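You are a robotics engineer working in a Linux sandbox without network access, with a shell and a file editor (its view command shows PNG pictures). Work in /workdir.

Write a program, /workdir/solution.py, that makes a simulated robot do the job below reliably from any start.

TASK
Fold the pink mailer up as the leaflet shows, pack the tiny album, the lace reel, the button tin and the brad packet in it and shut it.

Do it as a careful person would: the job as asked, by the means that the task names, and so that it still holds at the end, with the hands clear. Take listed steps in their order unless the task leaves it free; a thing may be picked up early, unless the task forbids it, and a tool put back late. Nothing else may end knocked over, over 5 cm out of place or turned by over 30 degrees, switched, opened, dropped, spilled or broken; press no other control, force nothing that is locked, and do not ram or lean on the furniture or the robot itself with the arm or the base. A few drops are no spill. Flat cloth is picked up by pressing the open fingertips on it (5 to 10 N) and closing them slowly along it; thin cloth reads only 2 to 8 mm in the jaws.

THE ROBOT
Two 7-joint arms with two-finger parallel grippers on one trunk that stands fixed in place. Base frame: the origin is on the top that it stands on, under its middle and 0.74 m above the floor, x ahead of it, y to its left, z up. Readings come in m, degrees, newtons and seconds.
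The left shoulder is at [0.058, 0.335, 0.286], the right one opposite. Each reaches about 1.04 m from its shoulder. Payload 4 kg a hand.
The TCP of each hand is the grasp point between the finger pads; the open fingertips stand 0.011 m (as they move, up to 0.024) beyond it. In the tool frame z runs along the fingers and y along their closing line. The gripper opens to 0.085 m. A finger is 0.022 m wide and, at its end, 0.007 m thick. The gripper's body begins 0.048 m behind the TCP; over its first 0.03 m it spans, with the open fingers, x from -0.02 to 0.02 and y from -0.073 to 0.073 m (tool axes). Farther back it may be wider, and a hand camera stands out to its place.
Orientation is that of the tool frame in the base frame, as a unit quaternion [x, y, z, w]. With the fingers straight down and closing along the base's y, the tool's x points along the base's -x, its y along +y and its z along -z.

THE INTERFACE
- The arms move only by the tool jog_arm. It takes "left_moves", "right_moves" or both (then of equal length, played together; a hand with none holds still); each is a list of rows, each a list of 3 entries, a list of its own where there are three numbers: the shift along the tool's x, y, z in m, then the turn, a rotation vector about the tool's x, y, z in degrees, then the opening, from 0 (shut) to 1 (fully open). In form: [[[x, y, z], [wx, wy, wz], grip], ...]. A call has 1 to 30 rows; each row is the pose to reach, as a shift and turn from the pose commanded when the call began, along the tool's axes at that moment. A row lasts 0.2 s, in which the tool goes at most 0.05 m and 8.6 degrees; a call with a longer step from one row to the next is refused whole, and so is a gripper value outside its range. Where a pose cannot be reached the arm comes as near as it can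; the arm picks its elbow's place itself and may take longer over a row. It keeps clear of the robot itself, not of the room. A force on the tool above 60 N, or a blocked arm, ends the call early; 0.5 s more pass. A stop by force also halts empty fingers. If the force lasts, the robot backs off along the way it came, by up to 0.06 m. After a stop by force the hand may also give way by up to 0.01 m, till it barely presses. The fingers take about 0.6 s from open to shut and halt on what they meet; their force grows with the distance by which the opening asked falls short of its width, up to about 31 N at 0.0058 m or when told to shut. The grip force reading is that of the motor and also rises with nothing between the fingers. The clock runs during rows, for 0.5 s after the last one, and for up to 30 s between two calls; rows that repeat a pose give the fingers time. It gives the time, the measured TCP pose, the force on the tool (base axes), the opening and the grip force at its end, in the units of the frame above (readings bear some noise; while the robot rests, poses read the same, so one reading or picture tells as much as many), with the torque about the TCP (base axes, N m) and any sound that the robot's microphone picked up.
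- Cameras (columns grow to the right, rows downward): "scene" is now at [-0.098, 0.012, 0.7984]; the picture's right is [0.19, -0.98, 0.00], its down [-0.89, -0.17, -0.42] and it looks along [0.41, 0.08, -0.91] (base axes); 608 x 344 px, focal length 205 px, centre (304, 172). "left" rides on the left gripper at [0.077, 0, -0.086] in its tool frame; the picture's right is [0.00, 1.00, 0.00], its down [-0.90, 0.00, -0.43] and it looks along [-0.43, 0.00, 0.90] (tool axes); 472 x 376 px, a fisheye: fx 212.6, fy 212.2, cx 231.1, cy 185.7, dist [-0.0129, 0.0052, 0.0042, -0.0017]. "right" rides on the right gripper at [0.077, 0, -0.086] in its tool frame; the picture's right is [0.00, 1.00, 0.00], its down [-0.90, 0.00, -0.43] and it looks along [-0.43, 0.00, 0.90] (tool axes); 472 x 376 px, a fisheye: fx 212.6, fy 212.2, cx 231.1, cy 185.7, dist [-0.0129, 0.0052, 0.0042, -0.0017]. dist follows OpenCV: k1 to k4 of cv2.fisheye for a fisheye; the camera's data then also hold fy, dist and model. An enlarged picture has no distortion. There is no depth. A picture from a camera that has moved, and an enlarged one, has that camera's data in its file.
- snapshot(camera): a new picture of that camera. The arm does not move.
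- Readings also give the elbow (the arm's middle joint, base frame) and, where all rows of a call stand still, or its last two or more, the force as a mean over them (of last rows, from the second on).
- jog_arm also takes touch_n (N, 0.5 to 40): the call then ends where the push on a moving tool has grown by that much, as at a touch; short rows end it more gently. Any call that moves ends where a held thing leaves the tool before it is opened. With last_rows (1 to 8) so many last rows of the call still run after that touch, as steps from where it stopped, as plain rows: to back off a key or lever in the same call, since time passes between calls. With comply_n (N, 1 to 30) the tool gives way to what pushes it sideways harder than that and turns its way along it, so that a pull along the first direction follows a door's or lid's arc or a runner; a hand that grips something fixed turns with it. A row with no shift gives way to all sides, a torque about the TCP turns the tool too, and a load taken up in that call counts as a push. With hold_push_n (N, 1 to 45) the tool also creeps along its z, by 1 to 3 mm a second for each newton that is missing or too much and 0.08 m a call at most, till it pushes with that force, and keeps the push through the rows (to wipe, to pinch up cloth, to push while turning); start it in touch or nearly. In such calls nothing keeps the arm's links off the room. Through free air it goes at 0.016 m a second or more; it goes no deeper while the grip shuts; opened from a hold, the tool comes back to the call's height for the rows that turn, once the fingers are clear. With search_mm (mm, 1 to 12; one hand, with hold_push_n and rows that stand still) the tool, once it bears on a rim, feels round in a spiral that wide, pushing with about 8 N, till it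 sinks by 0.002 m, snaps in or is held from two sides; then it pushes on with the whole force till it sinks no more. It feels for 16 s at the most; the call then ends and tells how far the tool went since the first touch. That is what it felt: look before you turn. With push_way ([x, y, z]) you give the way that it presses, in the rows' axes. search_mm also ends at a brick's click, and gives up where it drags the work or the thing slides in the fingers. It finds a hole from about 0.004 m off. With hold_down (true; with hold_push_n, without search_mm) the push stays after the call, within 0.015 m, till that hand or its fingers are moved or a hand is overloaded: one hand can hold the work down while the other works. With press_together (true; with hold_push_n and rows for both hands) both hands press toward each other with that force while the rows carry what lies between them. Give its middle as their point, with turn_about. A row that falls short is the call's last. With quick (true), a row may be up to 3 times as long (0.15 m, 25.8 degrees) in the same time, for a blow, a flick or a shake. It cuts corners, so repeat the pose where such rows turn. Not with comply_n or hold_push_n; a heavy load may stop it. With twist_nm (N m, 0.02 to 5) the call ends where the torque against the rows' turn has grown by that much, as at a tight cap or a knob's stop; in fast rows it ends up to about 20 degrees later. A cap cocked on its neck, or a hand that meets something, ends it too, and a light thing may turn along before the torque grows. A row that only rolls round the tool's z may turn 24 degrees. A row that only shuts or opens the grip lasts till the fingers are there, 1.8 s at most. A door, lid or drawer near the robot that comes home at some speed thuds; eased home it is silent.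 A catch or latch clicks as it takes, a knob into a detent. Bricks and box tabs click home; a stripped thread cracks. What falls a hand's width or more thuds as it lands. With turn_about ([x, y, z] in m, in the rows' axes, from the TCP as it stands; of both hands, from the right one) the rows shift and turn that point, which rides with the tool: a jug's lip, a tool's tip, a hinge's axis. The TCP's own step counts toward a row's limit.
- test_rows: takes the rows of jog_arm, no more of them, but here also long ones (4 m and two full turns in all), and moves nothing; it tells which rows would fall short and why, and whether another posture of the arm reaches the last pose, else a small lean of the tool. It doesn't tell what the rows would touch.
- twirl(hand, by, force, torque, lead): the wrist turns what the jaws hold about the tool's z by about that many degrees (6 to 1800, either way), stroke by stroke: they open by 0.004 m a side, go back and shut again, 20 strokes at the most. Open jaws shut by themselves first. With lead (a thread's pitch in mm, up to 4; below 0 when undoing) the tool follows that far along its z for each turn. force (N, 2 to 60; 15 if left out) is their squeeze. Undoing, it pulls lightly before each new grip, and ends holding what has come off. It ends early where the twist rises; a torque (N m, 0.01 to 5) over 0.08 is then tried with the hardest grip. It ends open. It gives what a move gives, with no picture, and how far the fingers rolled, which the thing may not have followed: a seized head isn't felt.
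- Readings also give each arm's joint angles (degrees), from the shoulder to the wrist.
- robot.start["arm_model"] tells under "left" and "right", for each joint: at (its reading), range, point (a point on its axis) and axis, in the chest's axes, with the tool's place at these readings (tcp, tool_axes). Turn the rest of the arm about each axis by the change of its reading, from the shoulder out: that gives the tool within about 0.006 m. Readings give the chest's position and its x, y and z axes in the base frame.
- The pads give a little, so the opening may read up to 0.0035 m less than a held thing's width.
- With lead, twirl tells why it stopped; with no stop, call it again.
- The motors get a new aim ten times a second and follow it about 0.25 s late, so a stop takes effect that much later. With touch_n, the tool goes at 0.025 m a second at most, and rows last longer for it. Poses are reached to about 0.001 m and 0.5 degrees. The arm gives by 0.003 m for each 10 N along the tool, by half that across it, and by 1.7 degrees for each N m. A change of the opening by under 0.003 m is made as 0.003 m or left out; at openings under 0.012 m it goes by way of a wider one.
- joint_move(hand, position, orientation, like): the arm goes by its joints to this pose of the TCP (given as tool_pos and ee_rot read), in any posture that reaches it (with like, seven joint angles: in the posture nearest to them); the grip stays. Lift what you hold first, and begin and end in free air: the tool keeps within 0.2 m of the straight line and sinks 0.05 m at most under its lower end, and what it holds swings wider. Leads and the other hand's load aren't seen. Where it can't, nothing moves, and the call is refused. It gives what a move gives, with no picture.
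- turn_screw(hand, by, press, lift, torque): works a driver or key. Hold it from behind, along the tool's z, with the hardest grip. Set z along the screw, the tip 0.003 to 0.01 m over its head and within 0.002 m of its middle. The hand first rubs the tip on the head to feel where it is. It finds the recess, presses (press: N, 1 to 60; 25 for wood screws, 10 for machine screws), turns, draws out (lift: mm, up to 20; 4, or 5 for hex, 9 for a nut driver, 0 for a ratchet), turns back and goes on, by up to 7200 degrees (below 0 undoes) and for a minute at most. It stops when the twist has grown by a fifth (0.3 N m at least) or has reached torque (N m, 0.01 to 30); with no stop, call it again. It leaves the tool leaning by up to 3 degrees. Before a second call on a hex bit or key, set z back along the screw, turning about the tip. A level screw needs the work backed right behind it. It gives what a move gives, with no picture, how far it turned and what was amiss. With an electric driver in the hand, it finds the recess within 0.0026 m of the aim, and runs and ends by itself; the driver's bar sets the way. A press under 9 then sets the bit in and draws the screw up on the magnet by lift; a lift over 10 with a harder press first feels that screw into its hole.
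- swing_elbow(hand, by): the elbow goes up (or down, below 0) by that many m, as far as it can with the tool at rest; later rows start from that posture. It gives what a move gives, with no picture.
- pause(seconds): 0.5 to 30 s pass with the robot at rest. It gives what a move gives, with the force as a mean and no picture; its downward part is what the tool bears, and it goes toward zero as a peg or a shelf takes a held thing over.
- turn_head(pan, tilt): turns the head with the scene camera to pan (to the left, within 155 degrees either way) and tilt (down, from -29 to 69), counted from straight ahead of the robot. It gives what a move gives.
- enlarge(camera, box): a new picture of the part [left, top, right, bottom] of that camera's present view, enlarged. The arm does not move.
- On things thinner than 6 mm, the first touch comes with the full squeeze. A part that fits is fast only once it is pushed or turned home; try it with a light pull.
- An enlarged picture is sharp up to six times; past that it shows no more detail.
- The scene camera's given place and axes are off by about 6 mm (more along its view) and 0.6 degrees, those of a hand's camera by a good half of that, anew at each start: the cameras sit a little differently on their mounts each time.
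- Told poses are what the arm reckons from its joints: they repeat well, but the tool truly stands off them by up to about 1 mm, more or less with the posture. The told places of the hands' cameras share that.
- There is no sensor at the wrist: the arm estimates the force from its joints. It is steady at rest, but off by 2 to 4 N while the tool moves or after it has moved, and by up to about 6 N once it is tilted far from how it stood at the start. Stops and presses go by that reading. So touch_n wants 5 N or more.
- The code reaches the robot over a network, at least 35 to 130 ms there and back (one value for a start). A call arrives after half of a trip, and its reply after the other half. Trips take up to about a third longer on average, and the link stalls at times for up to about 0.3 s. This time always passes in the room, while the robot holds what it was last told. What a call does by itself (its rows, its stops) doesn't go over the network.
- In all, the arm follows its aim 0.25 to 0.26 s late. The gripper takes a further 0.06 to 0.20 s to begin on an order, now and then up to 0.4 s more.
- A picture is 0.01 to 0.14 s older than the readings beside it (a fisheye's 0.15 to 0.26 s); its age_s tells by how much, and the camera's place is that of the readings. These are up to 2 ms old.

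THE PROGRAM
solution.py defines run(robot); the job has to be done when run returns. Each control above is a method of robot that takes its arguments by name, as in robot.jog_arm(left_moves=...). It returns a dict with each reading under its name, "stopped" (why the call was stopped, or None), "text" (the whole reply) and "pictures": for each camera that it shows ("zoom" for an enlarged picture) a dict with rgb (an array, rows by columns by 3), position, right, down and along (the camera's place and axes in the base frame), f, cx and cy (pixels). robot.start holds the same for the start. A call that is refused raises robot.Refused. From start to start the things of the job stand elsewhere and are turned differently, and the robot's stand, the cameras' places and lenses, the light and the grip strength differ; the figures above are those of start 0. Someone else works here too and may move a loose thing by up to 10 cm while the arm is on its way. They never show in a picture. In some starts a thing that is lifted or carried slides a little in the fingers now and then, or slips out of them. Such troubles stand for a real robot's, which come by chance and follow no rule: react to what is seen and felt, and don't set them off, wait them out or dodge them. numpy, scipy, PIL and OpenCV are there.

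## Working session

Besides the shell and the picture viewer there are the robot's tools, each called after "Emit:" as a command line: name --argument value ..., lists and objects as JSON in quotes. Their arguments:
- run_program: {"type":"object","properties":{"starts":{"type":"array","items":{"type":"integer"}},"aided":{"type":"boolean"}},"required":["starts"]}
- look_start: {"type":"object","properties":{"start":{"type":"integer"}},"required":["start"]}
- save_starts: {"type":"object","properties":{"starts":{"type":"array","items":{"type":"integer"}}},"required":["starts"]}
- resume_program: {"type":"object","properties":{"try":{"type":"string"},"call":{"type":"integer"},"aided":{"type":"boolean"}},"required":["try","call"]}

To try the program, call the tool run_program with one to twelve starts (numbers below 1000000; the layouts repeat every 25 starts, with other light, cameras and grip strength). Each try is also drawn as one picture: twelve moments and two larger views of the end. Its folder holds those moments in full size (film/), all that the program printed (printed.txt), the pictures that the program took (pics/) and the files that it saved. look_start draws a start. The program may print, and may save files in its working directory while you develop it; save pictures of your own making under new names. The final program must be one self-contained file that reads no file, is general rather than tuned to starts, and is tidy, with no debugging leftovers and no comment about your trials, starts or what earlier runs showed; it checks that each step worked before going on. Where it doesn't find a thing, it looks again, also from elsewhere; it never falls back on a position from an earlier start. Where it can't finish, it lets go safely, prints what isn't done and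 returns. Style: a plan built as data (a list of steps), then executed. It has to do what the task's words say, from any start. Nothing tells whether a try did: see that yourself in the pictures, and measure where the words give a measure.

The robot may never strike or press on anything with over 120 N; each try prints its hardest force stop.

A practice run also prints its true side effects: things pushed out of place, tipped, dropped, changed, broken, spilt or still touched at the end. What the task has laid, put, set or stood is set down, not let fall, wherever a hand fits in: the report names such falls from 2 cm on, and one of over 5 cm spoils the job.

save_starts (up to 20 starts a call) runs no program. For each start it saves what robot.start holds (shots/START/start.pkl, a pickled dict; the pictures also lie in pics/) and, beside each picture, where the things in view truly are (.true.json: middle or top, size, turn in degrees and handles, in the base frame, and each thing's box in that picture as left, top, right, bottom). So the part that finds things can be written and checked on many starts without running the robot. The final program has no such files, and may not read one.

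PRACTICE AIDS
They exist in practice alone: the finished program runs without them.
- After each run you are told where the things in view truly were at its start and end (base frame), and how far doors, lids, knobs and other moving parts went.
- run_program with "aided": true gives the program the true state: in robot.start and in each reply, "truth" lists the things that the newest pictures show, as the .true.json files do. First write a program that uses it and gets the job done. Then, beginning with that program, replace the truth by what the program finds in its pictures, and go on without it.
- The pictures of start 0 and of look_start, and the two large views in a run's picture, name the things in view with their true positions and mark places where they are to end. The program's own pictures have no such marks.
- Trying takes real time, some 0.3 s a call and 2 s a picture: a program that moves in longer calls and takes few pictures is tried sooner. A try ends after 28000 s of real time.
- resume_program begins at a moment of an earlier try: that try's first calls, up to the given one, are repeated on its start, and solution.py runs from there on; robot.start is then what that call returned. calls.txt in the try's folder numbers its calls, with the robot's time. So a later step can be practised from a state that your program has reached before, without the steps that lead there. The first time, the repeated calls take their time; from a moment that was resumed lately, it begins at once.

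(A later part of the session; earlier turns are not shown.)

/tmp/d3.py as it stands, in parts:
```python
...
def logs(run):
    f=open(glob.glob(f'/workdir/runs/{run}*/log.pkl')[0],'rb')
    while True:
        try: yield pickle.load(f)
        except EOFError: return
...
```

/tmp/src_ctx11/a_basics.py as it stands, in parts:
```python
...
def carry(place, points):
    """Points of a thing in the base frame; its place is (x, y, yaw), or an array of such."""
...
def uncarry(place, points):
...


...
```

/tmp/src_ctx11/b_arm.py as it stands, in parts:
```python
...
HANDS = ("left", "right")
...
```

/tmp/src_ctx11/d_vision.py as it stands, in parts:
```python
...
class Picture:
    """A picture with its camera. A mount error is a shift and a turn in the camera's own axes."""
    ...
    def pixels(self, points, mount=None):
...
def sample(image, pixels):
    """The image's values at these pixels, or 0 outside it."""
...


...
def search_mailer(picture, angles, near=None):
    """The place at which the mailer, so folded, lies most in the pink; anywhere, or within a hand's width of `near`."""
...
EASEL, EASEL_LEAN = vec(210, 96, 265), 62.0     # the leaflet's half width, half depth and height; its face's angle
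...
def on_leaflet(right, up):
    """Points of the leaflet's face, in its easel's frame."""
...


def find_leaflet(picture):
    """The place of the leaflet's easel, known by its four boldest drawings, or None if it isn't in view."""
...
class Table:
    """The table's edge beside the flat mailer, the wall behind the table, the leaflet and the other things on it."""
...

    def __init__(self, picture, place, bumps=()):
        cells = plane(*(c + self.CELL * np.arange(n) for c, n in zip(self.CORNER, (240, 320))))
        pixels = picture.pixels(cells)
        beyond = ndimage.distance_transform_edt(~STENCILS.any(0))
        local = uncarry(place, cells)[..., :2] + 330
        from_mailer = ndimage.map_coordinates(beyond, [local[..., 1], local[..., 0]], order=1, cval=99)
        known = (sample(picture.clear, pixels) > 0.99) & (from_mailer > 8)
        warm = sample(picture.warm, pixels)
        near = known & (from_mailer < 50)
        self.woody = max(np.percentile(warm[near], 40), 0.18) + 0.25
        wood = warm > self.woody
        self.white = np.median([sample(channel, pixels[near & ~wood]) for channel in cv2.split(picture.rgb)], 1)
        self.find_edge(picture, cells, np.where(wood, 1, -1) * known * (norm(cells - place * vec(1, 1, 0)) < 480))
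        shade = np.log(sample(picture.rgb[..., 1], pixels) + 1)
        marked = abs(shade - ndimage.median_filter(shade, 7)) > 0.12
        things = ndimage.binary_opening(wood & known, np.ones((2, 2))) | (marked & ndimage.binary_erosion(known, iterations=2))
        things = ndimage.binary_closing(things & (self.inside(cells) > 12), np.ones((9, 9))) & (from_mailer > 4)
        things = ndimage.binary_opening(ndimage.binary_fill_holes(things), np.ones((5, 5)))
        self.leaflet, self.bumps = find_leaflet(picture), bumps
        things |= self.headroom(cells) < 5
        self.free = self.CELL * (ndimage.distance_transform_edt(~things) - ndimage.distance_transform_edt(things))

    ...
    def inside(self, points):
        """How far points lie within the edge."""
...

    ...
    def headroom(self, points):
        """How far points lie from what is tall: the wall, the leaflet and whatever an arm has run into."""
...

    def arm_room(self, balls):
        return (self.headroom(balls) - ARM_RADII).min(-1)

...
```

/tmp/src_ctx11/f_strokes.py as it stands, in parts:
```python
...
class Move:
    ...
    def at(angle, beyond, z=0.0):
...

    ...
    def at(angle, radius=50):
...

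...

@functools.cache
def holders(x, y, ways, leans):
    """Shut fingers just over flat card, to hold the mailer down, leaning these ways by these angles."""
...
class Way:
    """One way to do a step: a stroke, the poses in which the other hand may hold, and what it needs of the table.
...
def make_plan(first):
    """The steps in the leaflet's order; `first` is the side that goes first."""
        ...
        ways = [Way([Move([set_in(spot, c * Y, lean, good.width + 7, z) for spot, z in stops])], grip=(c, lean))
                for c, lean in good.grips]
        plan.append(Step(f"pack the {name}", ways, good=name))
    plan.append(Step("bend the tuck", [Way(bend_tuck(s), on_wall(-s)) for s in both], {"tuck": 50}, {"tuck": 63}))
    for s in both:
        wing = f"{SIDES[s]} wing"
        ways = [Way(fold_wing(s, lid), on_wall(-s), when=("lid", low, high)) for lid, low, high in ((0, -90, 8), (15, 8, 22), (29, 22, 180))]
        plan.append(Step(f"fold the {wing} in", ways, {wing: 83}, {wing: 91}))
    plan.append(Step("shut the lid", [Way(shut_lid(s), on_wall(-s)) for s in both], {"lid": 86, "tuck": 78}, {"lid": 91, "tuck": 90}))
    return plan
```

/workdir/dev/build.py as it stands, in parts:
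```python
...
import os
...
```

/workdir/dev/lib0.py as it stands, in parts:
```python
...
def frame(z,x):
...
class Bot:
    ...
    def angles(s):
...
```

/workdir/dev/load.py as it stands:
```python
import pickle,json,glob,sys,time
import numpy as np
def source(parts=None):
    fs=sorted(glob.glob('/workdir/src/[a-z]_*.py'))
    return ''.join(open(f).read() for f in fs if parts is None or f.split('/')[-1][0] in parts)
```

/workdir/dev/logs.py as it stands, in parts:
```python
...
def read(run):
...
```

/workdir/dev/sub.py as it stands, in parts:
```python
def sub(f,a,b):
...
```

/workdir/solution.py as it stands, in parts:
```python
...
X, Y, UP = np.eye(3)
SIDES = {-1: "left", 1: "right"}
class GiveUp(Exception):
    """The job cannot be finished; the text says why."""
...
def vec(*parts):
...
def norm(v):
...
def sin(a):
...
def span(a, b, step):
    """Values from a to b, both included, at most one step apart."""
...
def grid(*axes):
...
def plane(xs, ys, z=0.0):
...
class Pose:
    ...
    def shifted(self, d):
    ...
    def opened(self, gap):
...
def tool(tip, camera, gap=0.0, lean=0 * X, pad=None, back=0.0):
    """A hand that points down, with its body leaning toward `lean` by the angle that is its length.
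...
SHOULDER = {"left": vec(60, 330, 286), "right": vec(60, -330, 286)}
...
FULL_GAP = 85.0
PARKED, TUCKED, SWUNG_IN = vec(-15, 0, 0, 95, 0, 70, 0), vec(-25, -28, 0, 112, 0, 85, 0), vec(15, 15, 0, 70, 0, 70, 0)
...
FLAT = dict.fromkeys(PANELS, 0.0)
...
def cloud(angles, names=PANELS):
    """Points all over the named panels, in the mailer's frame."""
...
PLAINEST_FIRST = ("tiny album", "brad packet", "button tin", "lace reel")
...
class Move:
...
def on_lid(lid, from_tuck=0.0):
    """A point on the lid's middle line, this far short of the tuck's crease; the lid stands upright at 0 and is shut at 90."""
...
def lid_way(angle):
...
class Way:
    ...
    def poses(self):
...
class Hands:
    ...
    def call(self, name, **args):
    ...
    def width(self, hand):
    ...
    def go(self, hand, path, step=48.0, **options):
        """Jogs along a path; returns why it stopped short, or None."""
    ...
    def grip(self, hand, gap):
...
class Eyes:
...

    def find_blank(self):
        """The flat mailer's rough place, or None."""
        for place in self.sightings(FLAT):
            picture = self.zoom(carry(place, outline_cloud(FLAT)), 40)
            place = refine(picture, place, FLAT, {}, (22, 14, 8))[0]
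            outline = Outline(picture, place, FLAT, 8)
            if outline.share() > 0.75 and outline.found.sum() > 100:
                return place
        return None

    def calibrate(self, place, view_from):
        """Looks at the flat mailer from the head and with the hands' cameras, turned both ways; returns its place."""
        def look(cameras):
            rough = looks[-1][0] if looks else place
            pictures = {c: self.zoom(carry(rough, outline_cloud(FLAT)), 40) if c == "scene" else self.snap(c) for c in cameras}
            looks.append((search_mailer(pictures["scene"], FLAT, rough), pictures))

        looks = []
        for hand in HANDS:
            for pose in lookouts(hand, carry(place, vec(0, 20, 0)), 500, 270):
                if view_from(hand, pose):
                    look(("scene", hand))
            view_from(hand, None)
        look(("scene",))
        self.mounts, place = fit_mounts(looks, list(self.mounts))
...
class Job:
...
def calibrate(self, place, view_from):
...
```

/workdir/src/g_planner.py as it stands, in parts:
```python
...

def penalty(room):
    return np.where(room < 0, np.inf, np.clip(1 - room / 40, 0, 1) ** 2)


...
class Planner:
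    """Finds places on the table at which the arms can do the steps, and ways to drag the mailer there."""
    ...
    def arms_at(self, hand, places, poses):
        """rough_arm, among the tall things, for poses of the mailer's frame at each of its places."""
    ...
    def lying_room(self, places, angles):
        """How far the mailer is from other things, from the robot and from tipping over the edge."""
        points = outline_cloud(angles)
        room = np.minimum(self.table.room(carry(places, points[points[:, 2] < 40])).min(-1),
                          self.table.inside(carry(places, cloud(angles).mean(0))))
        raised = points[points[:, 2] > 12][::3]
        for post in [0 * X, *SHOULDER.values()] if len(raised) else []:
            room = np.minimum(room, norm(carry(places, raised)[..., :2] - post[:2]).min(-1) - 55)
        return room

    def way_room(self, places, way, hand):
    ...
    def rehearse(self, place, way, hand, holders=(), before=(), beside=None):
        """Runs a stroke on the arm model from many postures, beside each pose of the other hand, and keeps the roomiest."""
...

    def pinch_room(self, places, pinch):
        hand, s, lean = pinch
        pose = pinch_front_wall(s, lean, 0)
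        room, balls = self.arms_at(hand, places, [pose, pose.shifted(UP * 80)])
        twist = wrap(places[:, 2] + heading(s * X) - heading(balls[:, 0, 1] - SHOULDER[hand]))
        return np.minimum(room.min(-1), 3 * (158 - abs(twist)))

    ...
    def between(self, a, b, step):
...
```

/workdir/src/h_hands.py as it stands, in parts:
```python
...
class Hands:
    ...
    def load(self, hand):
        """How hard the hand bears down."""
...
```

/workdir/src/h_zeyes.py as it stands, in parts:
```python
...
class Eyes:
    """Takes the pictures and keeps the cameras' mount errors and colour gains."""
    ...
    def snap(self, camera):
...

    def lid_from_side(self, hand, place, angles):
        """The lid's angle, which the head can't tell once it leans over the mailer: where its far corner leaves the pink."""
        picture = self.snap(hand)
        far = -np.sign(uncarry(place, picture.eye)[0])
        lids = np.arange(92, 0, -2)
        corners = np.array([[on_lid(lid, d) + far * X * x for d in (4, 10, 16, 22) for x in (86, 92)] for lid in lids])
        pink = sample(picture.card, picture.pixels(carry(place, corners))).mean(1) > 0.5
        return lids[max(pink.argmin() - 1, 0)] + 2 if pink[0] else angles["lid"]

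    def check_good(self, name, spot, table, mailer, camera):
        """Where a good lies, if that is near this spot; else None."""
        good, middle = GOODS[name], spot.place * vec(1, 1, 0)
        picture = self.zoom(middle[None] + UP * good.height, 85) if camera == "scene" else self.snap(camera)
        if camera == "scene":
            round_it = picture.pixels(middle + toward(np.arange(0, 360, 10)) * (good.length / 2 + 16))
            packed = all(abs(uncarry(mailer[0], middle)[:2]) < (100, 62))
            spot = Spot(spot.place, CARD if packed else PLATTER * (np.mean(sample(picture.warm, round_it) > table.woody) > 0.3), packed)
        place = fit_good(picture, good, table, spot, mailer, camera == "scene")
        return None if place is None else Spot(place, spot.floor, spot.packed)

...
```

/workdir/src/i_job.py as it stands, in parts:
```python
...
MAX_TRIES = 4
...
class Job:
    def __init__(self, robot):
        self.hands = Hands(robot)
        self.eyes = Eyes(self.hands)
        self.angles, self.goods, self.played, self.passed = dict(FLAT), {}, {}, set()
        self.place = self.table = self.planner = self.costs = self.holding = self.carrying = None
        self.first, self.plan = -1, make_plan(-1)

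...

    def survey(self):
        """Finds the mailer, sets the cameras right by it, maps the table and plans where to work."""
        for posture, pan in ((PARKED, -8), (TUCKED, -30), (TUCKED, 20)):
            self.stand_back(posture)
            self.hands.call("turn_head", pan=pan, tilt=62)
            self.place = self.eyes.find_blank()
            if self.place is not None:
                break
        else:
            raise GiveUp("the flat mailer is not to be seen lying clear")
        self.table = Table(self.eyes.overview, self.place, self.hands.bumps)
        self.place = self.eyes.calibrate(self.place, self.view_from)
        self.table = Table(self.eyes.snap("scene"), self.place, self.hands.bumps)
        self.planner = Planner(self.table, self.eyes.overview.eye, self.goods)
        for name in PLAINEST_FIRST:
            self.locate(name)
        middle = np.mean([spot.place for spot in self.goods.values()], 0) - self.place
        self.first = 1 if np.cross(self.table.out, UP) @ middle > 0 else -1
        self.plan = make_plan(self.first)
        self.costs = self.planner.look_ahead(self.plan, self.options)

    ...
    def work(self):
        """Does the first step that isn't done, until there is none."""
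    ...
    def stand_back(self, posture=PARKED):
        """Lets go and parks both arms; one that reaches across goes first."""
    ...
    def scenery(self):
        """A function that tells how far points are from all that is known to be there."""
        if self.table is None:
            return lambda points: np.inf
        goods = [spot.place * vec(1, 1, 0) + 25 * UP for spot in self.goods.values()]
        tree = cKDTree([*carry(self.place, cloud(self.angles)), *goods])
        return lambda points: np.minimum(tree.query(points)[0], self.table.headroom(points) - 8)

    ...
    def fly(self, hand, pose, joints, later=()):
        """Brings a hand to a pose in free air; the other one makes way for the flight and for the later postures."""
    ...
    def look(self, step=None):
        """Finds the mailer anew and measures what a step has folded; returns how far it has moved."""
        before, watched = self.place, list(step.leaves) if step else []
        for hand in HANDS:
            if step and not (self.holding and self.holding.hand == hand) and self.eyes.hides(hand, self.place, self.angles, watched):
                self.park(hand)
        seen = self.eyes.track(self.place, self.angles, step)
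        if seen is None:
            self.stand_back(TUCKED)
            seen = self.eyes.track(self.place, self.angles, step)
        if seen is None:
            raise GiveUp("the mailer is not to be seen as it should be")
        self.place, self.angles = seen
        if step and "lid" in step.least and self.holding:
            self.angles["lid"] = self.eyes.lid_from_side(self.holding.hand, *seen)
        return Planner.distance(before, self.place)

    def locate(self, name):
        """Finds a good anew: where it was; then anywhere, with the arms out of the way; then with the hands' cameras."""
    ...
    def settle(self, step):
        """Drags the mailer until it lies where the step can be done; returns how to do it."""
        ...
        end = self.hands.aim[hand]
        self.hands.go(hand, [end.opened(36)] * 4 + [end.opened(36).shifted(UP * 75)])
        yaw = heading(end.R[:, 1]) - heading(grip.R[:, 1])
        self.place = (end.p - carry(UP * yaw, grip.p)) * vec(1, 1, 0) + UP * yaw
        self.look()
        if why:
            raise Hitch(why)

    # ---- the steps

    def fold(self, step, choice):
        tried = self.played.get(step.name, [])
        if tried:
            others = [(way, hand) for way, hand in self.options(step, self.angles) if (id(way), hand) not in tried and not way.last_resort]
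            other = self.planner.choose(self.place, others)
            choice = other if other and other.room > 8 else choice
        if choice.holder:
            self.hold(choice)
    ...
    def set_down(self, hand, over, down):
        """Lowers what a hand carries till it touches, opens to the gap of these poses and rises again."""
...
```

```bash
cd /workdir; ls runs/108_start281/pics/*.png | tail -3; python3 sheet.py 108_start281 '*' '-2:' 2 1; grep -n "tuck\|brad" runs/108_start281/*.txt | cut -c1-200 | head -5
```

```text
runs/108_start281/pics/414_zoom.png
runs/108_start281/pics/425_zoom.png
runs/108_start281/pics/426_right.png
runs/108_start281 2
```

View /workdir/pics/s.png

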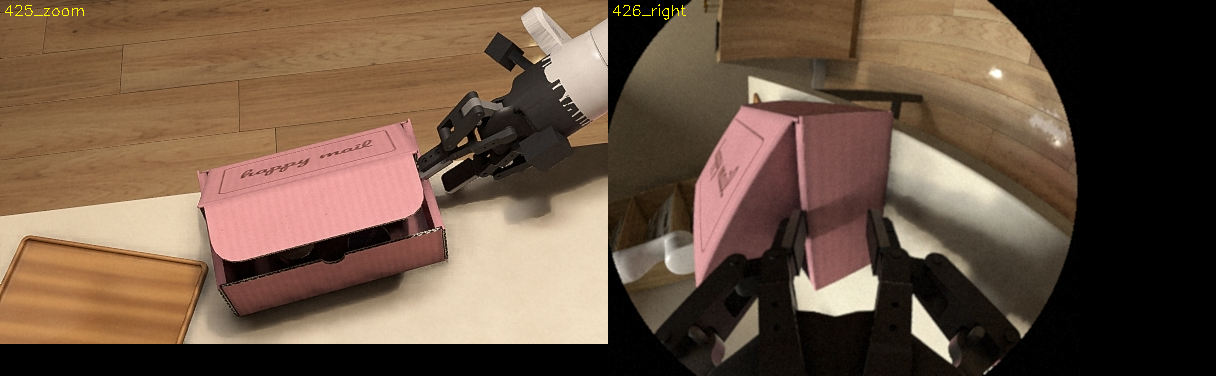

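```bash
cd /workdir; T=3 python3 dev/build.py vision - 107_start281 359; cat >> solution.py <<'EOF'
_play2 = Job.play; _once = []
def play(self, hand, moves):
    if 'shut' in self._step and len(moves) > 4 and not _once:
        _once.append(1)
        s = np.sign(moves[0].poses[0].R[0, 0])
        def rear_pad(lid, from_tuck, gap, lean):
            return tool(on_lid(lid, from_tuck) + lid_way(lid - 90) * 1.5 - s * X * 25, s * X, gap, Y * lean, pad=Y)
        moves = moves[:2] + [Move([rear_pad(a, 30, 85, 8) for a in span(32, 80, 5)], 6), Move([rear_pad(a, 30, 85, 8) for a in span(80, 20, 5)] + [rear_pad(20, 30, 85, 8).shifted(UP * 50)])]
    return _play2(self, hand, moves)
Job.play = play
EOF
```

```text
2234 lines
```

Emit:
resume_program --try "107_start281" --call 359 --aided true

```text
start 281: the program ran to its end; ended at 979 s after 34 calls; force stops 0; side effects: none; picture: runs/109_start281/film.png
truly, at the start (base frame, m): pink mailer middle [0.204, -0.138, 0.002], turned 143.0 degrees; tiny album middle [0.313, 0.279, 0.014], turned 166.0 degrees; pink mailer inside top [0.201, -0.141, 0.003], turned 143.0 degrees; lace reel middle [0.232, 0.304, 0.014], turned 163.0 degrees; button tin middle [0.342, 0.375, 0.014], turned 155.0 degrees; brad packet middle [0.264, 0.399, 0.013], turned 159.0 degrees; pink mailer front wall middle [0.264, -0.059, 0.002], turned to 0.0 degrees (shut 90.0, open 0.0); pink mailer left front ear middle [0.37, -0.142, 0.002], turned to -0.0 degrees (shut 90.0, open 0.0); pink mailer right front ear middle [0.156, 0.022, 0.002], turned to -0.0 degrees (shut 90.0, open 0.0); wooden goods platter middle [0.289, 0.338, 0.005], turned 163.0 degrees; pink mailer left outer wall middle [0.316, -0.224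, 0.002], turned to 0.0 degrees (shut 90.0, open 0.0); pink mailer left wall top middle [0.344, -0.245, 0.002], turned to 0.0 degrees (shut 90.0, open 0.0); pink mailer right outer wall middle [0.092, -0.052, 0.002], turned to 0.0 degrees (shut 90.0, open 0.0)
truly, at the end (base frame, m): pink mailer middle [0.369, 0.098, 0.002], turned -81.0 degrees; tiny album middle [0.402, 0.078, 0.013], turned 8.0 degrees; pink mailer inside top [0.373, 0.099, 0.003], turned -81.0 degrees; button tin middle [0.341, 0.057, 0.013], turned -30.0 degrees; pink mailer left wall top middle [0.354, 0.202, 0.067], turned to 90.9 degrees (shut 90.0, open 0.0); wooden goods platter middle [0.302, 0.34, 0.005], turned 162.0 degrees; pink mailer left outer wall middle [0.353, 0.205, 0.034], turned to 89.6 degrees (shut 90.0, open 0.0); pink mailer left lid wing middle [0.355, 0.193, 0.04], turned to 92.8 degrees (shut 90.0, open 0.0); pink mailer left inner wall middle [0.354, 0.198, 0.034], turned to 88.5 degrees (shut 90.0, open 0.0)
truly, parts that move: pink mailer front wall turns from 90 (shut) to 0 (open) degrees: 0 at the start, 0 to 90.2 on the way, 89.3 at the end; pink mailer left front ear turns from 90 (shut) to 0 (open) degrees: -0 at the start, -0 to -0 on the way, -0 at the end; pink mailer right front ear turns from 90 (shut) to 0 (open) degrees: -0 at the start, -0 to -0 on the way, -0 at the end; pink mailer left outer wall turns from 90 (shut) to 0 (open) degrees: 0 at the start, 0 to 90.4 on the way, 89.6 at the end; pink mailer left wall top turns from 90 (shut) to 0 (open) degrees: 0 at the start, 0 to 91.4 on the way, 90.9 at the end; pink mailer right outer wall turns from 90 (shut) to 0 (open) degrees: 0 at the start, 0 to 90.4 on the way, 89.6 at the end; pink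 mailer left inner wall turns from 90 (shut) to 0 (open) degrees: 88 at the start, 88 to 88.5 on the way, 88.5 at the end; pink mailer right wall top turns from 90 (shut) to 0 (open) degrees: 92.4 at the start, 92.4 to 92.5 on the way, 92.5 at the end
   track 377 error [0.6 1.  0.7] t 89/62
#360 t=944 sl L54 w0 -> 44 moved [-1, -1, -1] l=41 t=62 liw=88 lw=93 rwt=92 riw=87 rw=96
#378 t=971 sl L53 w0 -> 90 moved [1, 0, 0] lw=93 rwt=92 riw=87 rw=96
The mailer is folded, packed and shut.
```

```bash
cd /workdir; cat > /tmp/ed7.py <<'EOF'
exec(open('/workdir/dev/sub.py').read())
s=open('h_zeyes.py').read(); a=s.index('    def lid_from_side'); b=s.index('    def check_good')
s=s[:a]+'''    def lid_from_side(self, hand, place, angles):
        """The angle of a lid that leans over the mailer, which the head can't tell: where its far edge meets the pink."""
        picture = self.snap(hand)
        far = -np.sign(uncarry(place, picture.eye)[0]) * X
        for lid in range(20, 93, 2):
            edge = [on_lid(lid - 2, back) + far * x for back in (4, 10, 16, 22, 35, 50) for x in (86, 92)]
            if sample(picture.card, picture.pixels(carry(place, edge))).mean() > 0.8:
                return lid
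        return angles["lid"]

'''+s[b:]
open('h_zeyes.py','w').write(s)
sub('i_job.py','if step and "lid" in step.least and self.holding:','if step and "lid" in step.least and self.angles["lid"] > 20 and self.holding:')
EOF
cd src && python3 /tmp/ed7.py; cd ..; cat > dev/tlid.py <<'EOF'
exec(open('/workdir/dev/logs.py').read())
ims=[]
for run in sys.argv[1:]:
    L=read(run); T=[e for e in L if e['kind']=='track' and e['step']=='shut the lid']; st=pickle.load(open(sorted(glob.glob(f'/workdir/runs/{run}/state_*.pkl'))[-1],'rb'))
    fs=sorted(f for h in HANDS for f in glob.glob(f'/workdir/runs/{run}/pics/*_{h}.png'))[-len(T):]
    for e,f in zip(T,fs):
        h=f.split('_')[-1][:-4]; d=json.load(open(f[:-4]+'.json')); d['rgb']=cv2.imread(f)[...,::-1]
        p=Picture(d,st['mounts'][h],np.zeros((0,4)),st['gains'][h]); eyes=Eyes(None); eyes.snap=lambda c:p; place,angles=e['seen']
        far=-np.sign(uncarry(place,p.eye)[0])*X; im=cv2.imread(f)
        sh=[]
        for lid in range(20,95,2):
            px=p.pixels(carry(place,[on_lid(lid-2,b)+far*x for b in (4,10,16,22,35,50) for x in (86,92)])); sh.append(round(9*sample(p.card,px).mean()))
            if lid%10==0:
                for q in px: cv2.circle(im,tuple(np.int32(q)),1,(0,255,0),-1)
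        print(run,eyes.lid_from_side(h,place,angles),'true',e['all_truth']['lid']['now'],''.join(map(str,sh)),uncarry(place,p.eye).round()); ims.append(im)
cv2.imwrite('/workdir/pics/s.png',np.hstack(ims[:3]))
EOF
python3 dev/tlid.py 108_start281 109_start281
```

```text
108_start281 50 true 47.5 00000000000000399999999999999999999999 [212.  79. 111.]
109_start281 44 true 41.1 00000000000399999999999999999999999999 [213.  78. 111.]
109_start281 90 true 90.9 00000000000000000000000000000000002999 [212.  80. 111.]
```

```bash
cd /workdir; sed -i 's/{"lid": 86, "tuck": 78}/{"lid": 88, "tuck": 78}/' src/f_strokes.py; python3 - <<'EOF'
import cv2,numpy as np,json
ims=[cv2.imread(f'/workdir/shots/23/pics/000_{c}.png') for c in ('scene','left','right')]
a=cv2.resize(ims[0],None,fx=944/608,fy=944/608,interpolation=cv2.INTER_CUBIC)
cv2.imwrite('/workdir/pics/s.png',np.vstack([a,np.hstack(ims[1:])]))
for n in (23,18):
  for t in json.load(open(f'/workdir/shots/{n}/pics/000_scene.true.json'))['things']:
    if 'leaflet' in t['name'] or t['name'] in('pink mailer','wooden goods platter') or 'mailer' not in t['name']: print(n,{k:v for k,v in t.items() if k!='box'})
EOF
sed -n '/^EASEL/,/^class Table/p' src/d_vision.py
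```

```text
23 {'name': 'pink mailer', 'centre': [0.193, -0.168, 0.002], 'size': [0.216, 0.133, 0.003], 'yaw': -22.0, 'tilt': 0, 'foot_top_z': [0.0, 0.003]}
23 {'name': 'tiny album', 'centre': [0.565, -0.145, 0.014], 'size': [0.054, 0.07, 0.02], 'yaw': 148.0, 'tilt': 0, 'foot_top_z': [0.004, 0.024]}
23 {'name': 'lace reel', 'centre': [0.495, -0.097, 0.014], 'size': [0.046, 0.046, 0.019], 'yaw': 145.0, 'tilt': 0, 'foot_top_z': [0.004, 0.023]}
23 {'name': 'button tin', 'centre': [0.622, -0.063, 0.014], 'size': [0.044, 0.044, 0.019], 'yaw': 137.0, 'tilt': 0, 'foot_top_z': [0.004, 0.023]}
23 {'name': 'brad packet', 'centre': [0.555, -0.016, 0.013], 'size': [0.036, 0.052, 0.018], 'yaw': 141.0, 'tilt': 0, 'foot_top_z': [0.004, 0.022]}
23 {'name': 'wooden goods platter', 'centre': [0.561, -0.081, 0.005], 'size': [0.16, 0.2, 0.009], 'yaw': 145.0, 'tilt': 0, 'foot_top_z': [0.0, 0.009]}
23 {'name': 'mailer leaflet', 'centre': [0.225, -0.04, 0.136], 'size': [0.42, 0.193, 0.265], 'yaw': -100.0, 'tilt': 0, 'foot_top_z': [0.003, 0.268]}
18 {'name': 'pink mailer', 'centre': [0.254, -0.181, 0.002], 'size': [0.216, 0.133, 0.003], 'yaw': -27.0, 'tilt': 0, 'foot_top_z': [0.0, 0.003]}
18 {'name': 'tiny album', 'centre': [0.576, -0.092, 0.014], 'size': [0.054, 0.07, 0.02], 'yaw': 21.0, 'tilt': 0, 'foot_top_z': [0.004, 0.024]}
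18 {'name': 'lace reel', 'centre': [0.657, -0.065, 0.014], 'size': [0.046, 0.046, 0.019], 'yaw': 18.0, 'tilt': 0, 'foot_top_z': [0.004, 0.023]}
18 {'name': 'button tin', 'centre': [0.607, -0.187, 0.014], 'size': [0.044, 0.044, 0.019], 'yaw': 10.0, 'tilt': 0, 'foot_top_z': [0.004, 0.023]}
18 {'name': 'brad packet', 'centre': [0.685, -0.161, 0.013], 'size': [0.036, 0.052, 0.018], 'yaw': 14.0, 'tilt': 0, 'foot_top_z': [0.004, 0.022]}
18 {'name': 'wooden goods platter', 'centre': [0.63, -0.127, 0.005], 'size': [0.16, 0.2, 0.009], 'yaw': 18.0, 'tilt': 0, 'foot_top_z': [0.0, 0.009]}
18 {'name': 'mailer leaflet', 'centre': [0.388, 0.271, 0.133], 'size': [0.42, 0.193, 0.265], 'yaw': -14.0, 'tilt': 0, 'foot_top_z': [0.0, 0.265]}
EASEL, EASEL_LEAN = vec(210, 96, 265), 62.0     # the leaflet's half width, half depth and height; its face's angle
DRAWINGS = ((-148, 223, 82, 46), (52, 147, 81, 52), (-100, 52, 107, 74), (104, 47, 114, 73))


def on_leaflet(right, up):
    """Points of the leaflet's face, in its easel's frame."""
    return np.stack([right, up * cos(EASEL_LEAN) - 94, up * sin(EASEL_LEAN)], -1)


def find_leaflet(picture):
    """The place of the leaflet's easel, known by its four boldest drawings, or None if it isn't in view."""
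    ring = toward(np.arange(0, 360, 45)).T
    marks = np.array([[on_leaflet(u + k * w * ring[0], v + k * h * ring[1]) for k in (0.3, 0.72)] for u, v, w, h in DRAWINGS])
    ink = cv2.GaussianBlur(np.clip(picture.pink / 0.08, 0, 1), (0, 0), 1.5)
    ink, paper = ink * picture.clear, (1 - ink) * picture.clear

    def contrasts(places):
        pixels = picture.pixels(carry(places, marks))
        return (sample(ink, pixels[..., 0, :, :]) + sample(paper, pixels[..., 1, :, :])).mean(-1) - 1

    places = grid(span(-200, 800, 20), span(-700, 700, 20), span(-80, 80, 8)).reshape(-1, 3)
    places[:, 2] += heading(places - picture.eye) - 90
    for step in (8, 3, 1):
        place = places[np.sort(contrasts(places))[:, :3].sum(1).argmax()]
        places = place + grid(*(span(-3 * d, 3 * d, d) for d in (step, step, step / 4))).reshape(-1, 3)
    return place if np.sort(contrasts(place))[1] > 0.66 else None


class Table:
```

View /workdir/pics/s.png

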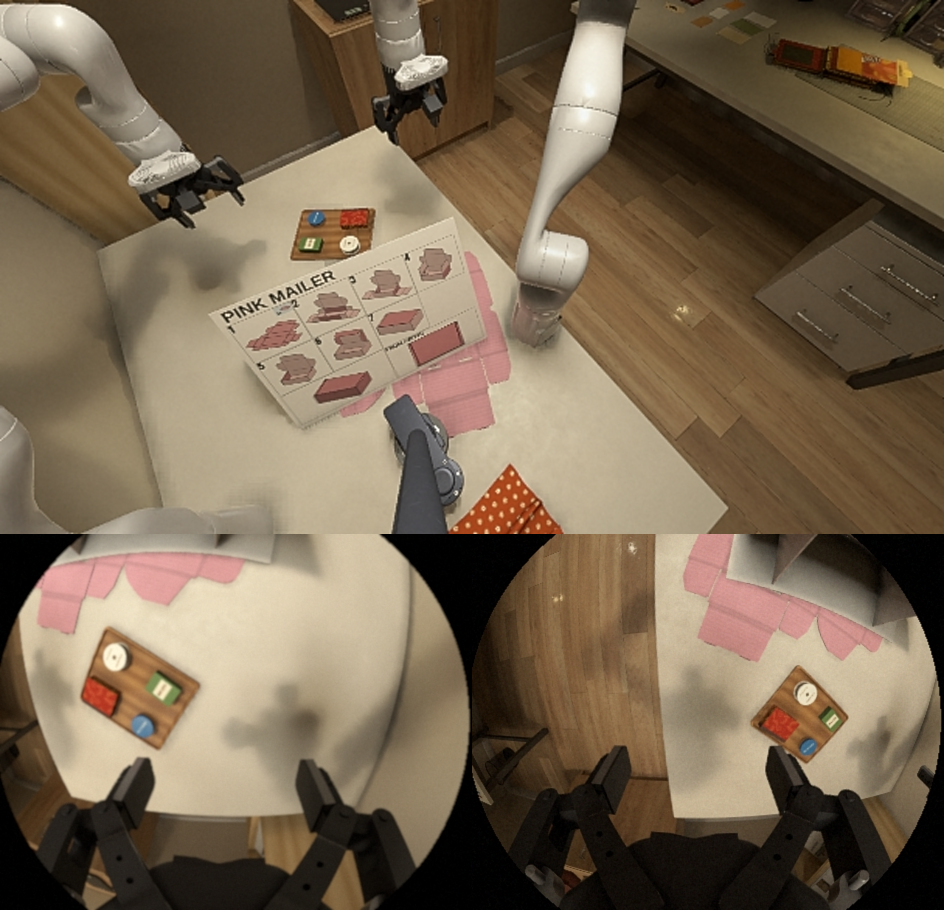

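```bash
cd /workdir; rm -rf /tmp/src_pre23; cp -r src /tmp/src_pre23; cat > /tmp/ed8.py <<'EOF'
exec(open('/workdir/dev/sub.py').read())
sub('d_vision.py','def __init__(self, picture, place, bumps=()):','def __init__(self, picture, place, bumps, leaflet):')
sub('d_vision.py','self.leaflet, self.bumps = find_leaflet(picture), bumps','self.leaflet, self.bumps = find_leaflet(picture) if leaflet is None else leaflet, bumps')
sub('d_vision.py','''DRAWINGS = (''','''EASEL_FOOT = plane(*(span(-half, half, 40) for half in EASEL[:2])).reshape(-1, 3)
DRAWINGS = (''')
sub('f_strokes.py','''@functools.cache
def holders(''','''def pinch_leaflet(camera):
    """Open fingers round the middle of the leaflet's top edge, in its easel's frame."""
    return tool(on_leaflet(0, EASEL[2] / sin(EASEL_LEAN) - 24), camera * X, FULL_GAP, Y * (90 - EASEL_LEAN))


@functools.cache
def holders(''')
sub('g_planner.py','''    def pinch_room(self, places, pinch):''','''    def leaflet_carry(self, start, goal):
        """The roomiest rehearsal of lifting the leaflet from one place to another; its poses are in the base frame."""
        def way(grip):
            stops = (start, 90), (start, 0), (start, 90), (goal, 90), (goal, 0), (goal, 90)
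            return Way([Move([grip.at(place).shifted(UP * z) for place, z in stops])])

        return max((self.rehearse(0 * X, way(pinch_leaflet(c)), hand) for hand in HANDS for c in SIDES), key=lambda choice: choice.room)

    def leaflet_berth(self, start, mailer):
        """The free place, farthest from the mailer and the table's edge, to which the leaflet can be carried; or None."""
        places = grid(span(200, 700, 20), span(-600, 600, 20), np.arange(-180, 180, 10)).reshape(-1, 3)
        places = places[np.max([self.arms_at(hand, places, [pinch_leaflet(1)])[0][:, 0] for hand in HANDS], 0) > 30]
        feet = carry(places, EASEL_FOOT)
        free = np.minimum(self.table.room(feet), self.table.headroom(feet)).min(-1) > 15
        apart = np.minimum(norm((feet - mailer)[..., :2]), self.table.inside(feet)).min(-1)
        for i in sorted(np.flatnonzero(free & (apart > 300)), key=lambda i: -apart[i]):
            swept = carry(self.between(start, places[i], 20)[1:], EASEL_FOOT)
            if min(self.table.headroom(swept).min(), post_room(swept).min()) > 10 and self.leaflet_carry(start, places[i]).room > 15:
                return places[i]
        return None

    def pinch_room(self, places, pinch):''')
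sub('g_planner.py','''def penalty(room):''','''def post_room(points):
    """How far points lie from the trunk and the arms' bases, seen from above."""
    return np.min([norm(points[..., :2] - post[:2]) for post in (0 * X, *SHOULDER.values())], 0) - 55


def penalty(room):''')
sub('g_planner.py','''        for post in [0 * X, *SHOULDER.values()] if len(raised) else []:
            room = np.minimum(room, norm(carry(places, raised)[..., :2] - post[:2]).min(-1) - 55)
        return room
''','''        return np.minimum(room, post_room(carry(places, raised)).min(-1, initial=np.inf))
''')
s=open('i_job.py').read(); a=s.index('    def survey(self):'); b=s.index('        for name in PLAINEST_FIRST')
s=s[:a]+'''    def find_blank(self):
        """The flat mailer's rough place, or None; the head looks in several ways."""
        for posture, pan in ((PARKED, -8), (TUCKED, -30), (TUCKED, 20), (TUCKED, -8)):
            self.stand_back(posture)
            self.hands.call("turn_head", pan=pan, tilt=62)
            if (place := self.eyes.find_blank()) is not None:
                return place
        return None

    def map_table(self, place):
        self.table = Table(self.eyes.snap("scene"), place, self.hands.bumps, self.table.leaflet if self.leaflet_home is not None else None)
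        self.planner = Planner(self.table, self.eyes.overview.eye, self.goods)

    def survey(self):
        """Finds the mailer, sets the cameras right by it, maps the table and plans where to work."""
        self.place = self.find_blank()
        if self.place is None and self.set_leaflet_aside():
            self.place = self.find_blank()
        if self.place is None:
            raise GiveUp("the flat mailer is not to be seen lying clear")
        self.map_table(self.place)
        self.place = self.eyes.calibrate(self.place, self.view_from)
        self.map_table(self.place)
'''+s[b:]
open('i_job.py','w').write(s)
sub('i_job.py','self.holding = self.carrying = None\n        self.first','self.holding = self.carrying = self.leaflet_home = None\n        self.first')
sub('i_job.py','''        goods = [spot.place * vec(1, 1, 0) + 25 * UP for spot in self.goods.values()]
        tree = cKDTree([*carry(self.place, cloud(self.angles)), *goods])
''','''        goods = [spot.place * vec(1, 1, 0) + 25 * UP for spot in self.goods.values()]
        tree = cKDTree([*carry(0 * X if self.place is None else self.place, cloud(self.angles)), *goods])
''')
sub('i_job.py','''    # ---- the steps
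''','''    # ---- the leaflet

    def set_leaflet_aside(self):
        """Lifts the leaflet away if it stands on the mailer or hides it; tells whether it did."""
        mailer = search_mailer(self.eyes.snap("scene"), FLAT)
        self.map_table(mailer)
        home = self.table.leaflet
        if home is None or norm((home - mailer)[:2]) > 450:
            return False
        with self.table.without_leaflet():
            aside = self.planner.leaflet_berth(home, mailer)
        if aside is not None:
            self.carry_leaflet(aside)
            self.leaflet_home = home
        return aside is not None

    def put_leaflet_back(self):
        if self.leaflet_home is not None:
            if self.place is not None and self.planner.leaflet_room(self.place, self.angles, self.leaflet_home) < 5:
                raise GiveUp("the mailer lies where the leaflet stood")
            self.carry_leaflet(self.leaflet_home)
            self.leaflet_home = None

    def carry_leaflet(self, goal):
        start = self.table.leaflet
        with self.table.without_leaflet():
            choice = self.planner.leaflet_carry(start, goal)
        hand, (over, down, _, above, there, _) = choice.hand, choice.way.poses
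        self.stand_back(TUCKED)
        self.fly(hand, over, choice.joints, choice.track)
        for _ in range(MAX_TRIES):
            if not self.hands.go(hand, [down], 12, touch_n=8):
                self.hands.grip(hand, 0)
                self.hands.go(hand, [over.opened(0)], 12)
            print("leaflet", self.hands.width(hand), self.hands.load(hand))
            if 0.3 < self.hands.width(hand) < 8:
                break
            self.hands.go(hand, [over])
        else:
            raise GiveUp("the leaflet could not be lifted")
        self.hands.go(hand, [above.opened(0)], 15)
        print("leaflet", self.hands.width(hand), self.hands.load(hand))
        self.set_down(hand, above, there)
        self.table.leaflet = goal

    # ---- the steps
''')
sub('d_vision.py','''    def arm_room(self, balls):''','''    @contextlib.contextmanager
    def without_leaflet(self):
        leaflet, self.leaflet = self.leaflet, None
        yield
        self.leaflet = leaflet

    def arm_room(self, balls):''')
EOF
cd src && python3 /tmp/ed8.py; cd ..; python3 dev/build.py vision; cat >> solution.py <<'EOF'
def run(robot):
    job = Job(robot)
    t0 = _time.process_time()
    job.place = job.find_blank(); print(job.place, _time.process_time() - t0)
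    print(job.set_leaflet_aside(), job.leaflet_home, job.table.leaflet, job.table.offset, job.table.out, _time.process_time() - t0)
    job.place = job.find_blank(); print(job.place)
    job.map_table(job.place)
    job.place = job.eyes.calibrate(job.place, job.view_from)
    job.map_table(job.place)
    for name in PLAINEST_FIRST: job.locate(name)
    job.first = 1; job.plan = make_plan(1)
    globals()['STOP'] = 'hook'; job.settle(job.plan[0])
_run2 = run
def run(robot):
    try: _run2(robot)
    except _Stop: pass
EOF
```

```text
2325 lines
```

Emit:
run_program --starts '[223]' --aided true

```text
start 223: the program ran to its end; ended at 131 s after 109 calls; force stops 0; side effects: none; picture: runs/110_start223/film.png
truly, at the start (base frame, m): pink mailer middle [0.193, -0.168, 0.002], turned -22.0 degrees; tiny album middle [0.565, -0.146, 0.014], turned 148.0 degrees; pink mailer inside top [0.194, -0.165, 0.003], turned -22.0 degrees; lace reel middle [0.495, -0.097, 0.014], turned 145.0 degrees; button tin middle [0.622, -0.064, 0.014], turned 137.0 degrees; brad packet middle [0.555, -0.017, 0.013], turned 141.0 degrees; pink mailer right inner wall middle [0.39, -0.246, 0.002], turned to 0.0 degrees (shut 90.0, open 0.0); pink mailer right wall top middle [0.357, -0.233, 0.002], turned to 0.1 degrees (shut 90.0, open 0.0); pink mailer right outer wall middle [0.324, -0.22, 0.002], turned to 0.1 degrees (shut 90.0, open 0.0); pink mailer right front ear middle [0.282, -0.309, 0.002], turned to 0.0 degrees (shut 90.0, open 0.0); pink mailer right back ear middle [0.354, -0.127, 0.002], turned to 0.0 degrees (shut 90.0, open 0.0); wooden goods platter middle [0.56, -0.082, 0.005], turned 145.0 degrees; pink mailer right lid wing middle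 [0.378, -0.029, 0.002], turned to 0.2 degrees (shut 90.0, open 0.0); mailer leaflet middle [0.225, -0.04, 0.136], turned -100.0 degrees; pink mailer front wall middle [0.156, -0.26, 0.002], turned to 0.0 degrees (shut 90.0, open 0.0); pink mailer tuck flap middle [0.299, 0.102, 0.002], turned to 0.0 degrees (shut 90.0, open 0.0)
truly, at the end (base frame, m): pink mailer middle [0.193, -0.168, 0.002], turned -22.0 degrees; tiny album middle [0.565, -0.146, 0.014], turned 148.0 degrees; pink mailer inside top [0.194, -0.165, 0.003], turned -22.0 degrees; lace reel middle [0.495, -0.097, 0.014], turned 145.0 degrees; button tin middle [0.622, -0.064, 0.014], turned 137.0 degrees; brad packet middle [0.555, -0.017, 0.013], turned 141.0 degrees; mailer leaflet middle [0.677, 0.205, 0.133], turned 130.0 degrees; pink mailer right inner wall middle [0.39, -0.246, 0.002], turned to 0.0 degrees (shut 90.0, open 0.0); pink mailer right front ear middle [0.282, -0.309, 0.002], turned to 0.0 degrees (shut 90.0, open 0.0); pink mailer right wall top middle [0.357, -0.233, 0.002], turned to 0.1 degrees (shut 90.0, open 0.0); pink mailer right outer wall middle [0.324, -0.22, 0.002], turned to 0.1 degrees (shut 90.0, open 0.0)
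truly, parts that move: pink mailer right inner wall turns from 90 (shut) to 0 (open) degrees: 0 at the start, 0 to 0 on the way, 0 at the end; pink mailer right wall top turns from 90 (shut) to 0 (open) degrees: 0.1 at the start, 0.1 to 0.1 on the way, 0.1 at the end; pink mailer right outer wall turns from 90 (shut) to 0 (open) degrees: 0.1 at the start, 0.1 to 0.1 on the way, 0.1 at the end; pink mailer right front ear turns from 90 (shut) to 0 (open) degrees: 0 at the start, 0 to 0 on the way, 0 at the end; pink mailer right back ear turns from 90 (shut) to 0 (open) degrees: 0 at the start, 0 to 0 on the way, 0 at the end; pink mailer right lid wing turns from 90 (shut) to 0 (open) degrees: 0.2 at the start, 0.2 to 0.2 on the way, 0.2 at the end; pink mailer front wall turns from 90 (shut) to 0 (open) degrees: 0 at the start, 0 to 0 on the way, 0 at the end; pink mailer tuck flap turns from 90 (shut) to 0 (open) degrees: 0 at the start, 0 to 0 on the way, 0 at the end
None 8.448802717
leaflet 2.7 -3.4
leaflet 2.7 -2.3
True [225.         -35.         -99.55674289] [680. 200. 130.] 388.4310959706436 [-3.00708114e-04 -9.99999955e-01  0.00000000e+00] 11.607630729999999
[ 191.89439422 -165.95966831  -21.19804141]
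calibrated: error [-0.3 -1.9  0.3] mount [ 5.1  0.5  2.8  0.1 -0.   0.5]
```

```bash
cd /workdir; ls; wc -l src/*; cat dev/build.py; cat dev/load.py
```

```text
dev
geo.py
montage.py
pics
rect.py
runs
sheet.py
shots
solution.py
src
start0
tops.py
   159 src/a_basics.py
   119 src/b_arm.py
    84 src/c_mailer.py
   380 src/d_vision.py
   118 src/e_goods.py
   306 src/f_strokes.py
   306 src/g_planner.py
   141 src/h_hands.py
   147 src/h_zeyes.py
   415 src/i_job.py
  2175 total
# python3 dev/build.py [truth|vision [stop|-] [run-prefix call]]
exec(open('/workdir/dev/load.py').read())
import os
s=source(); A=sys.argv[1:]
if A:
    res=glob.glob(f'/workdir/runs/{A[2]}*/**/state_{A[3]}.pkl',recursive=True)[0] if len(A)>2 else None
    s+=f"\nMODE={A[0]!r}; STOP={A[1] if len(A)>1 and A[1]!='-' else None!r}; RESUME={res!r}; VERB={os.environ.get('V')!r}; CHUNK={os.environ.get('C',4)}; SET={os.environ.get('SET',{})}; CALL={os.environ.get('N')}; MAX_TRIES={os.environ.get('T',2)}\n"+open('/workdir/dev/aid.py').read()
compile(s,'s','exec'); open('/workdir/solution.py','w').write(s); print(len(s.split('\n')),'lines')
import pickle,json,glob,sys,time
import numpy as np
def source(parts=None):
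    fs=sorted(glob.glob('/workdir/src/[a-z]_*.py'))
    return ''.join(open(f).read() for f in fs if parts is None or f.split('/')[-1][0] in parts)
```

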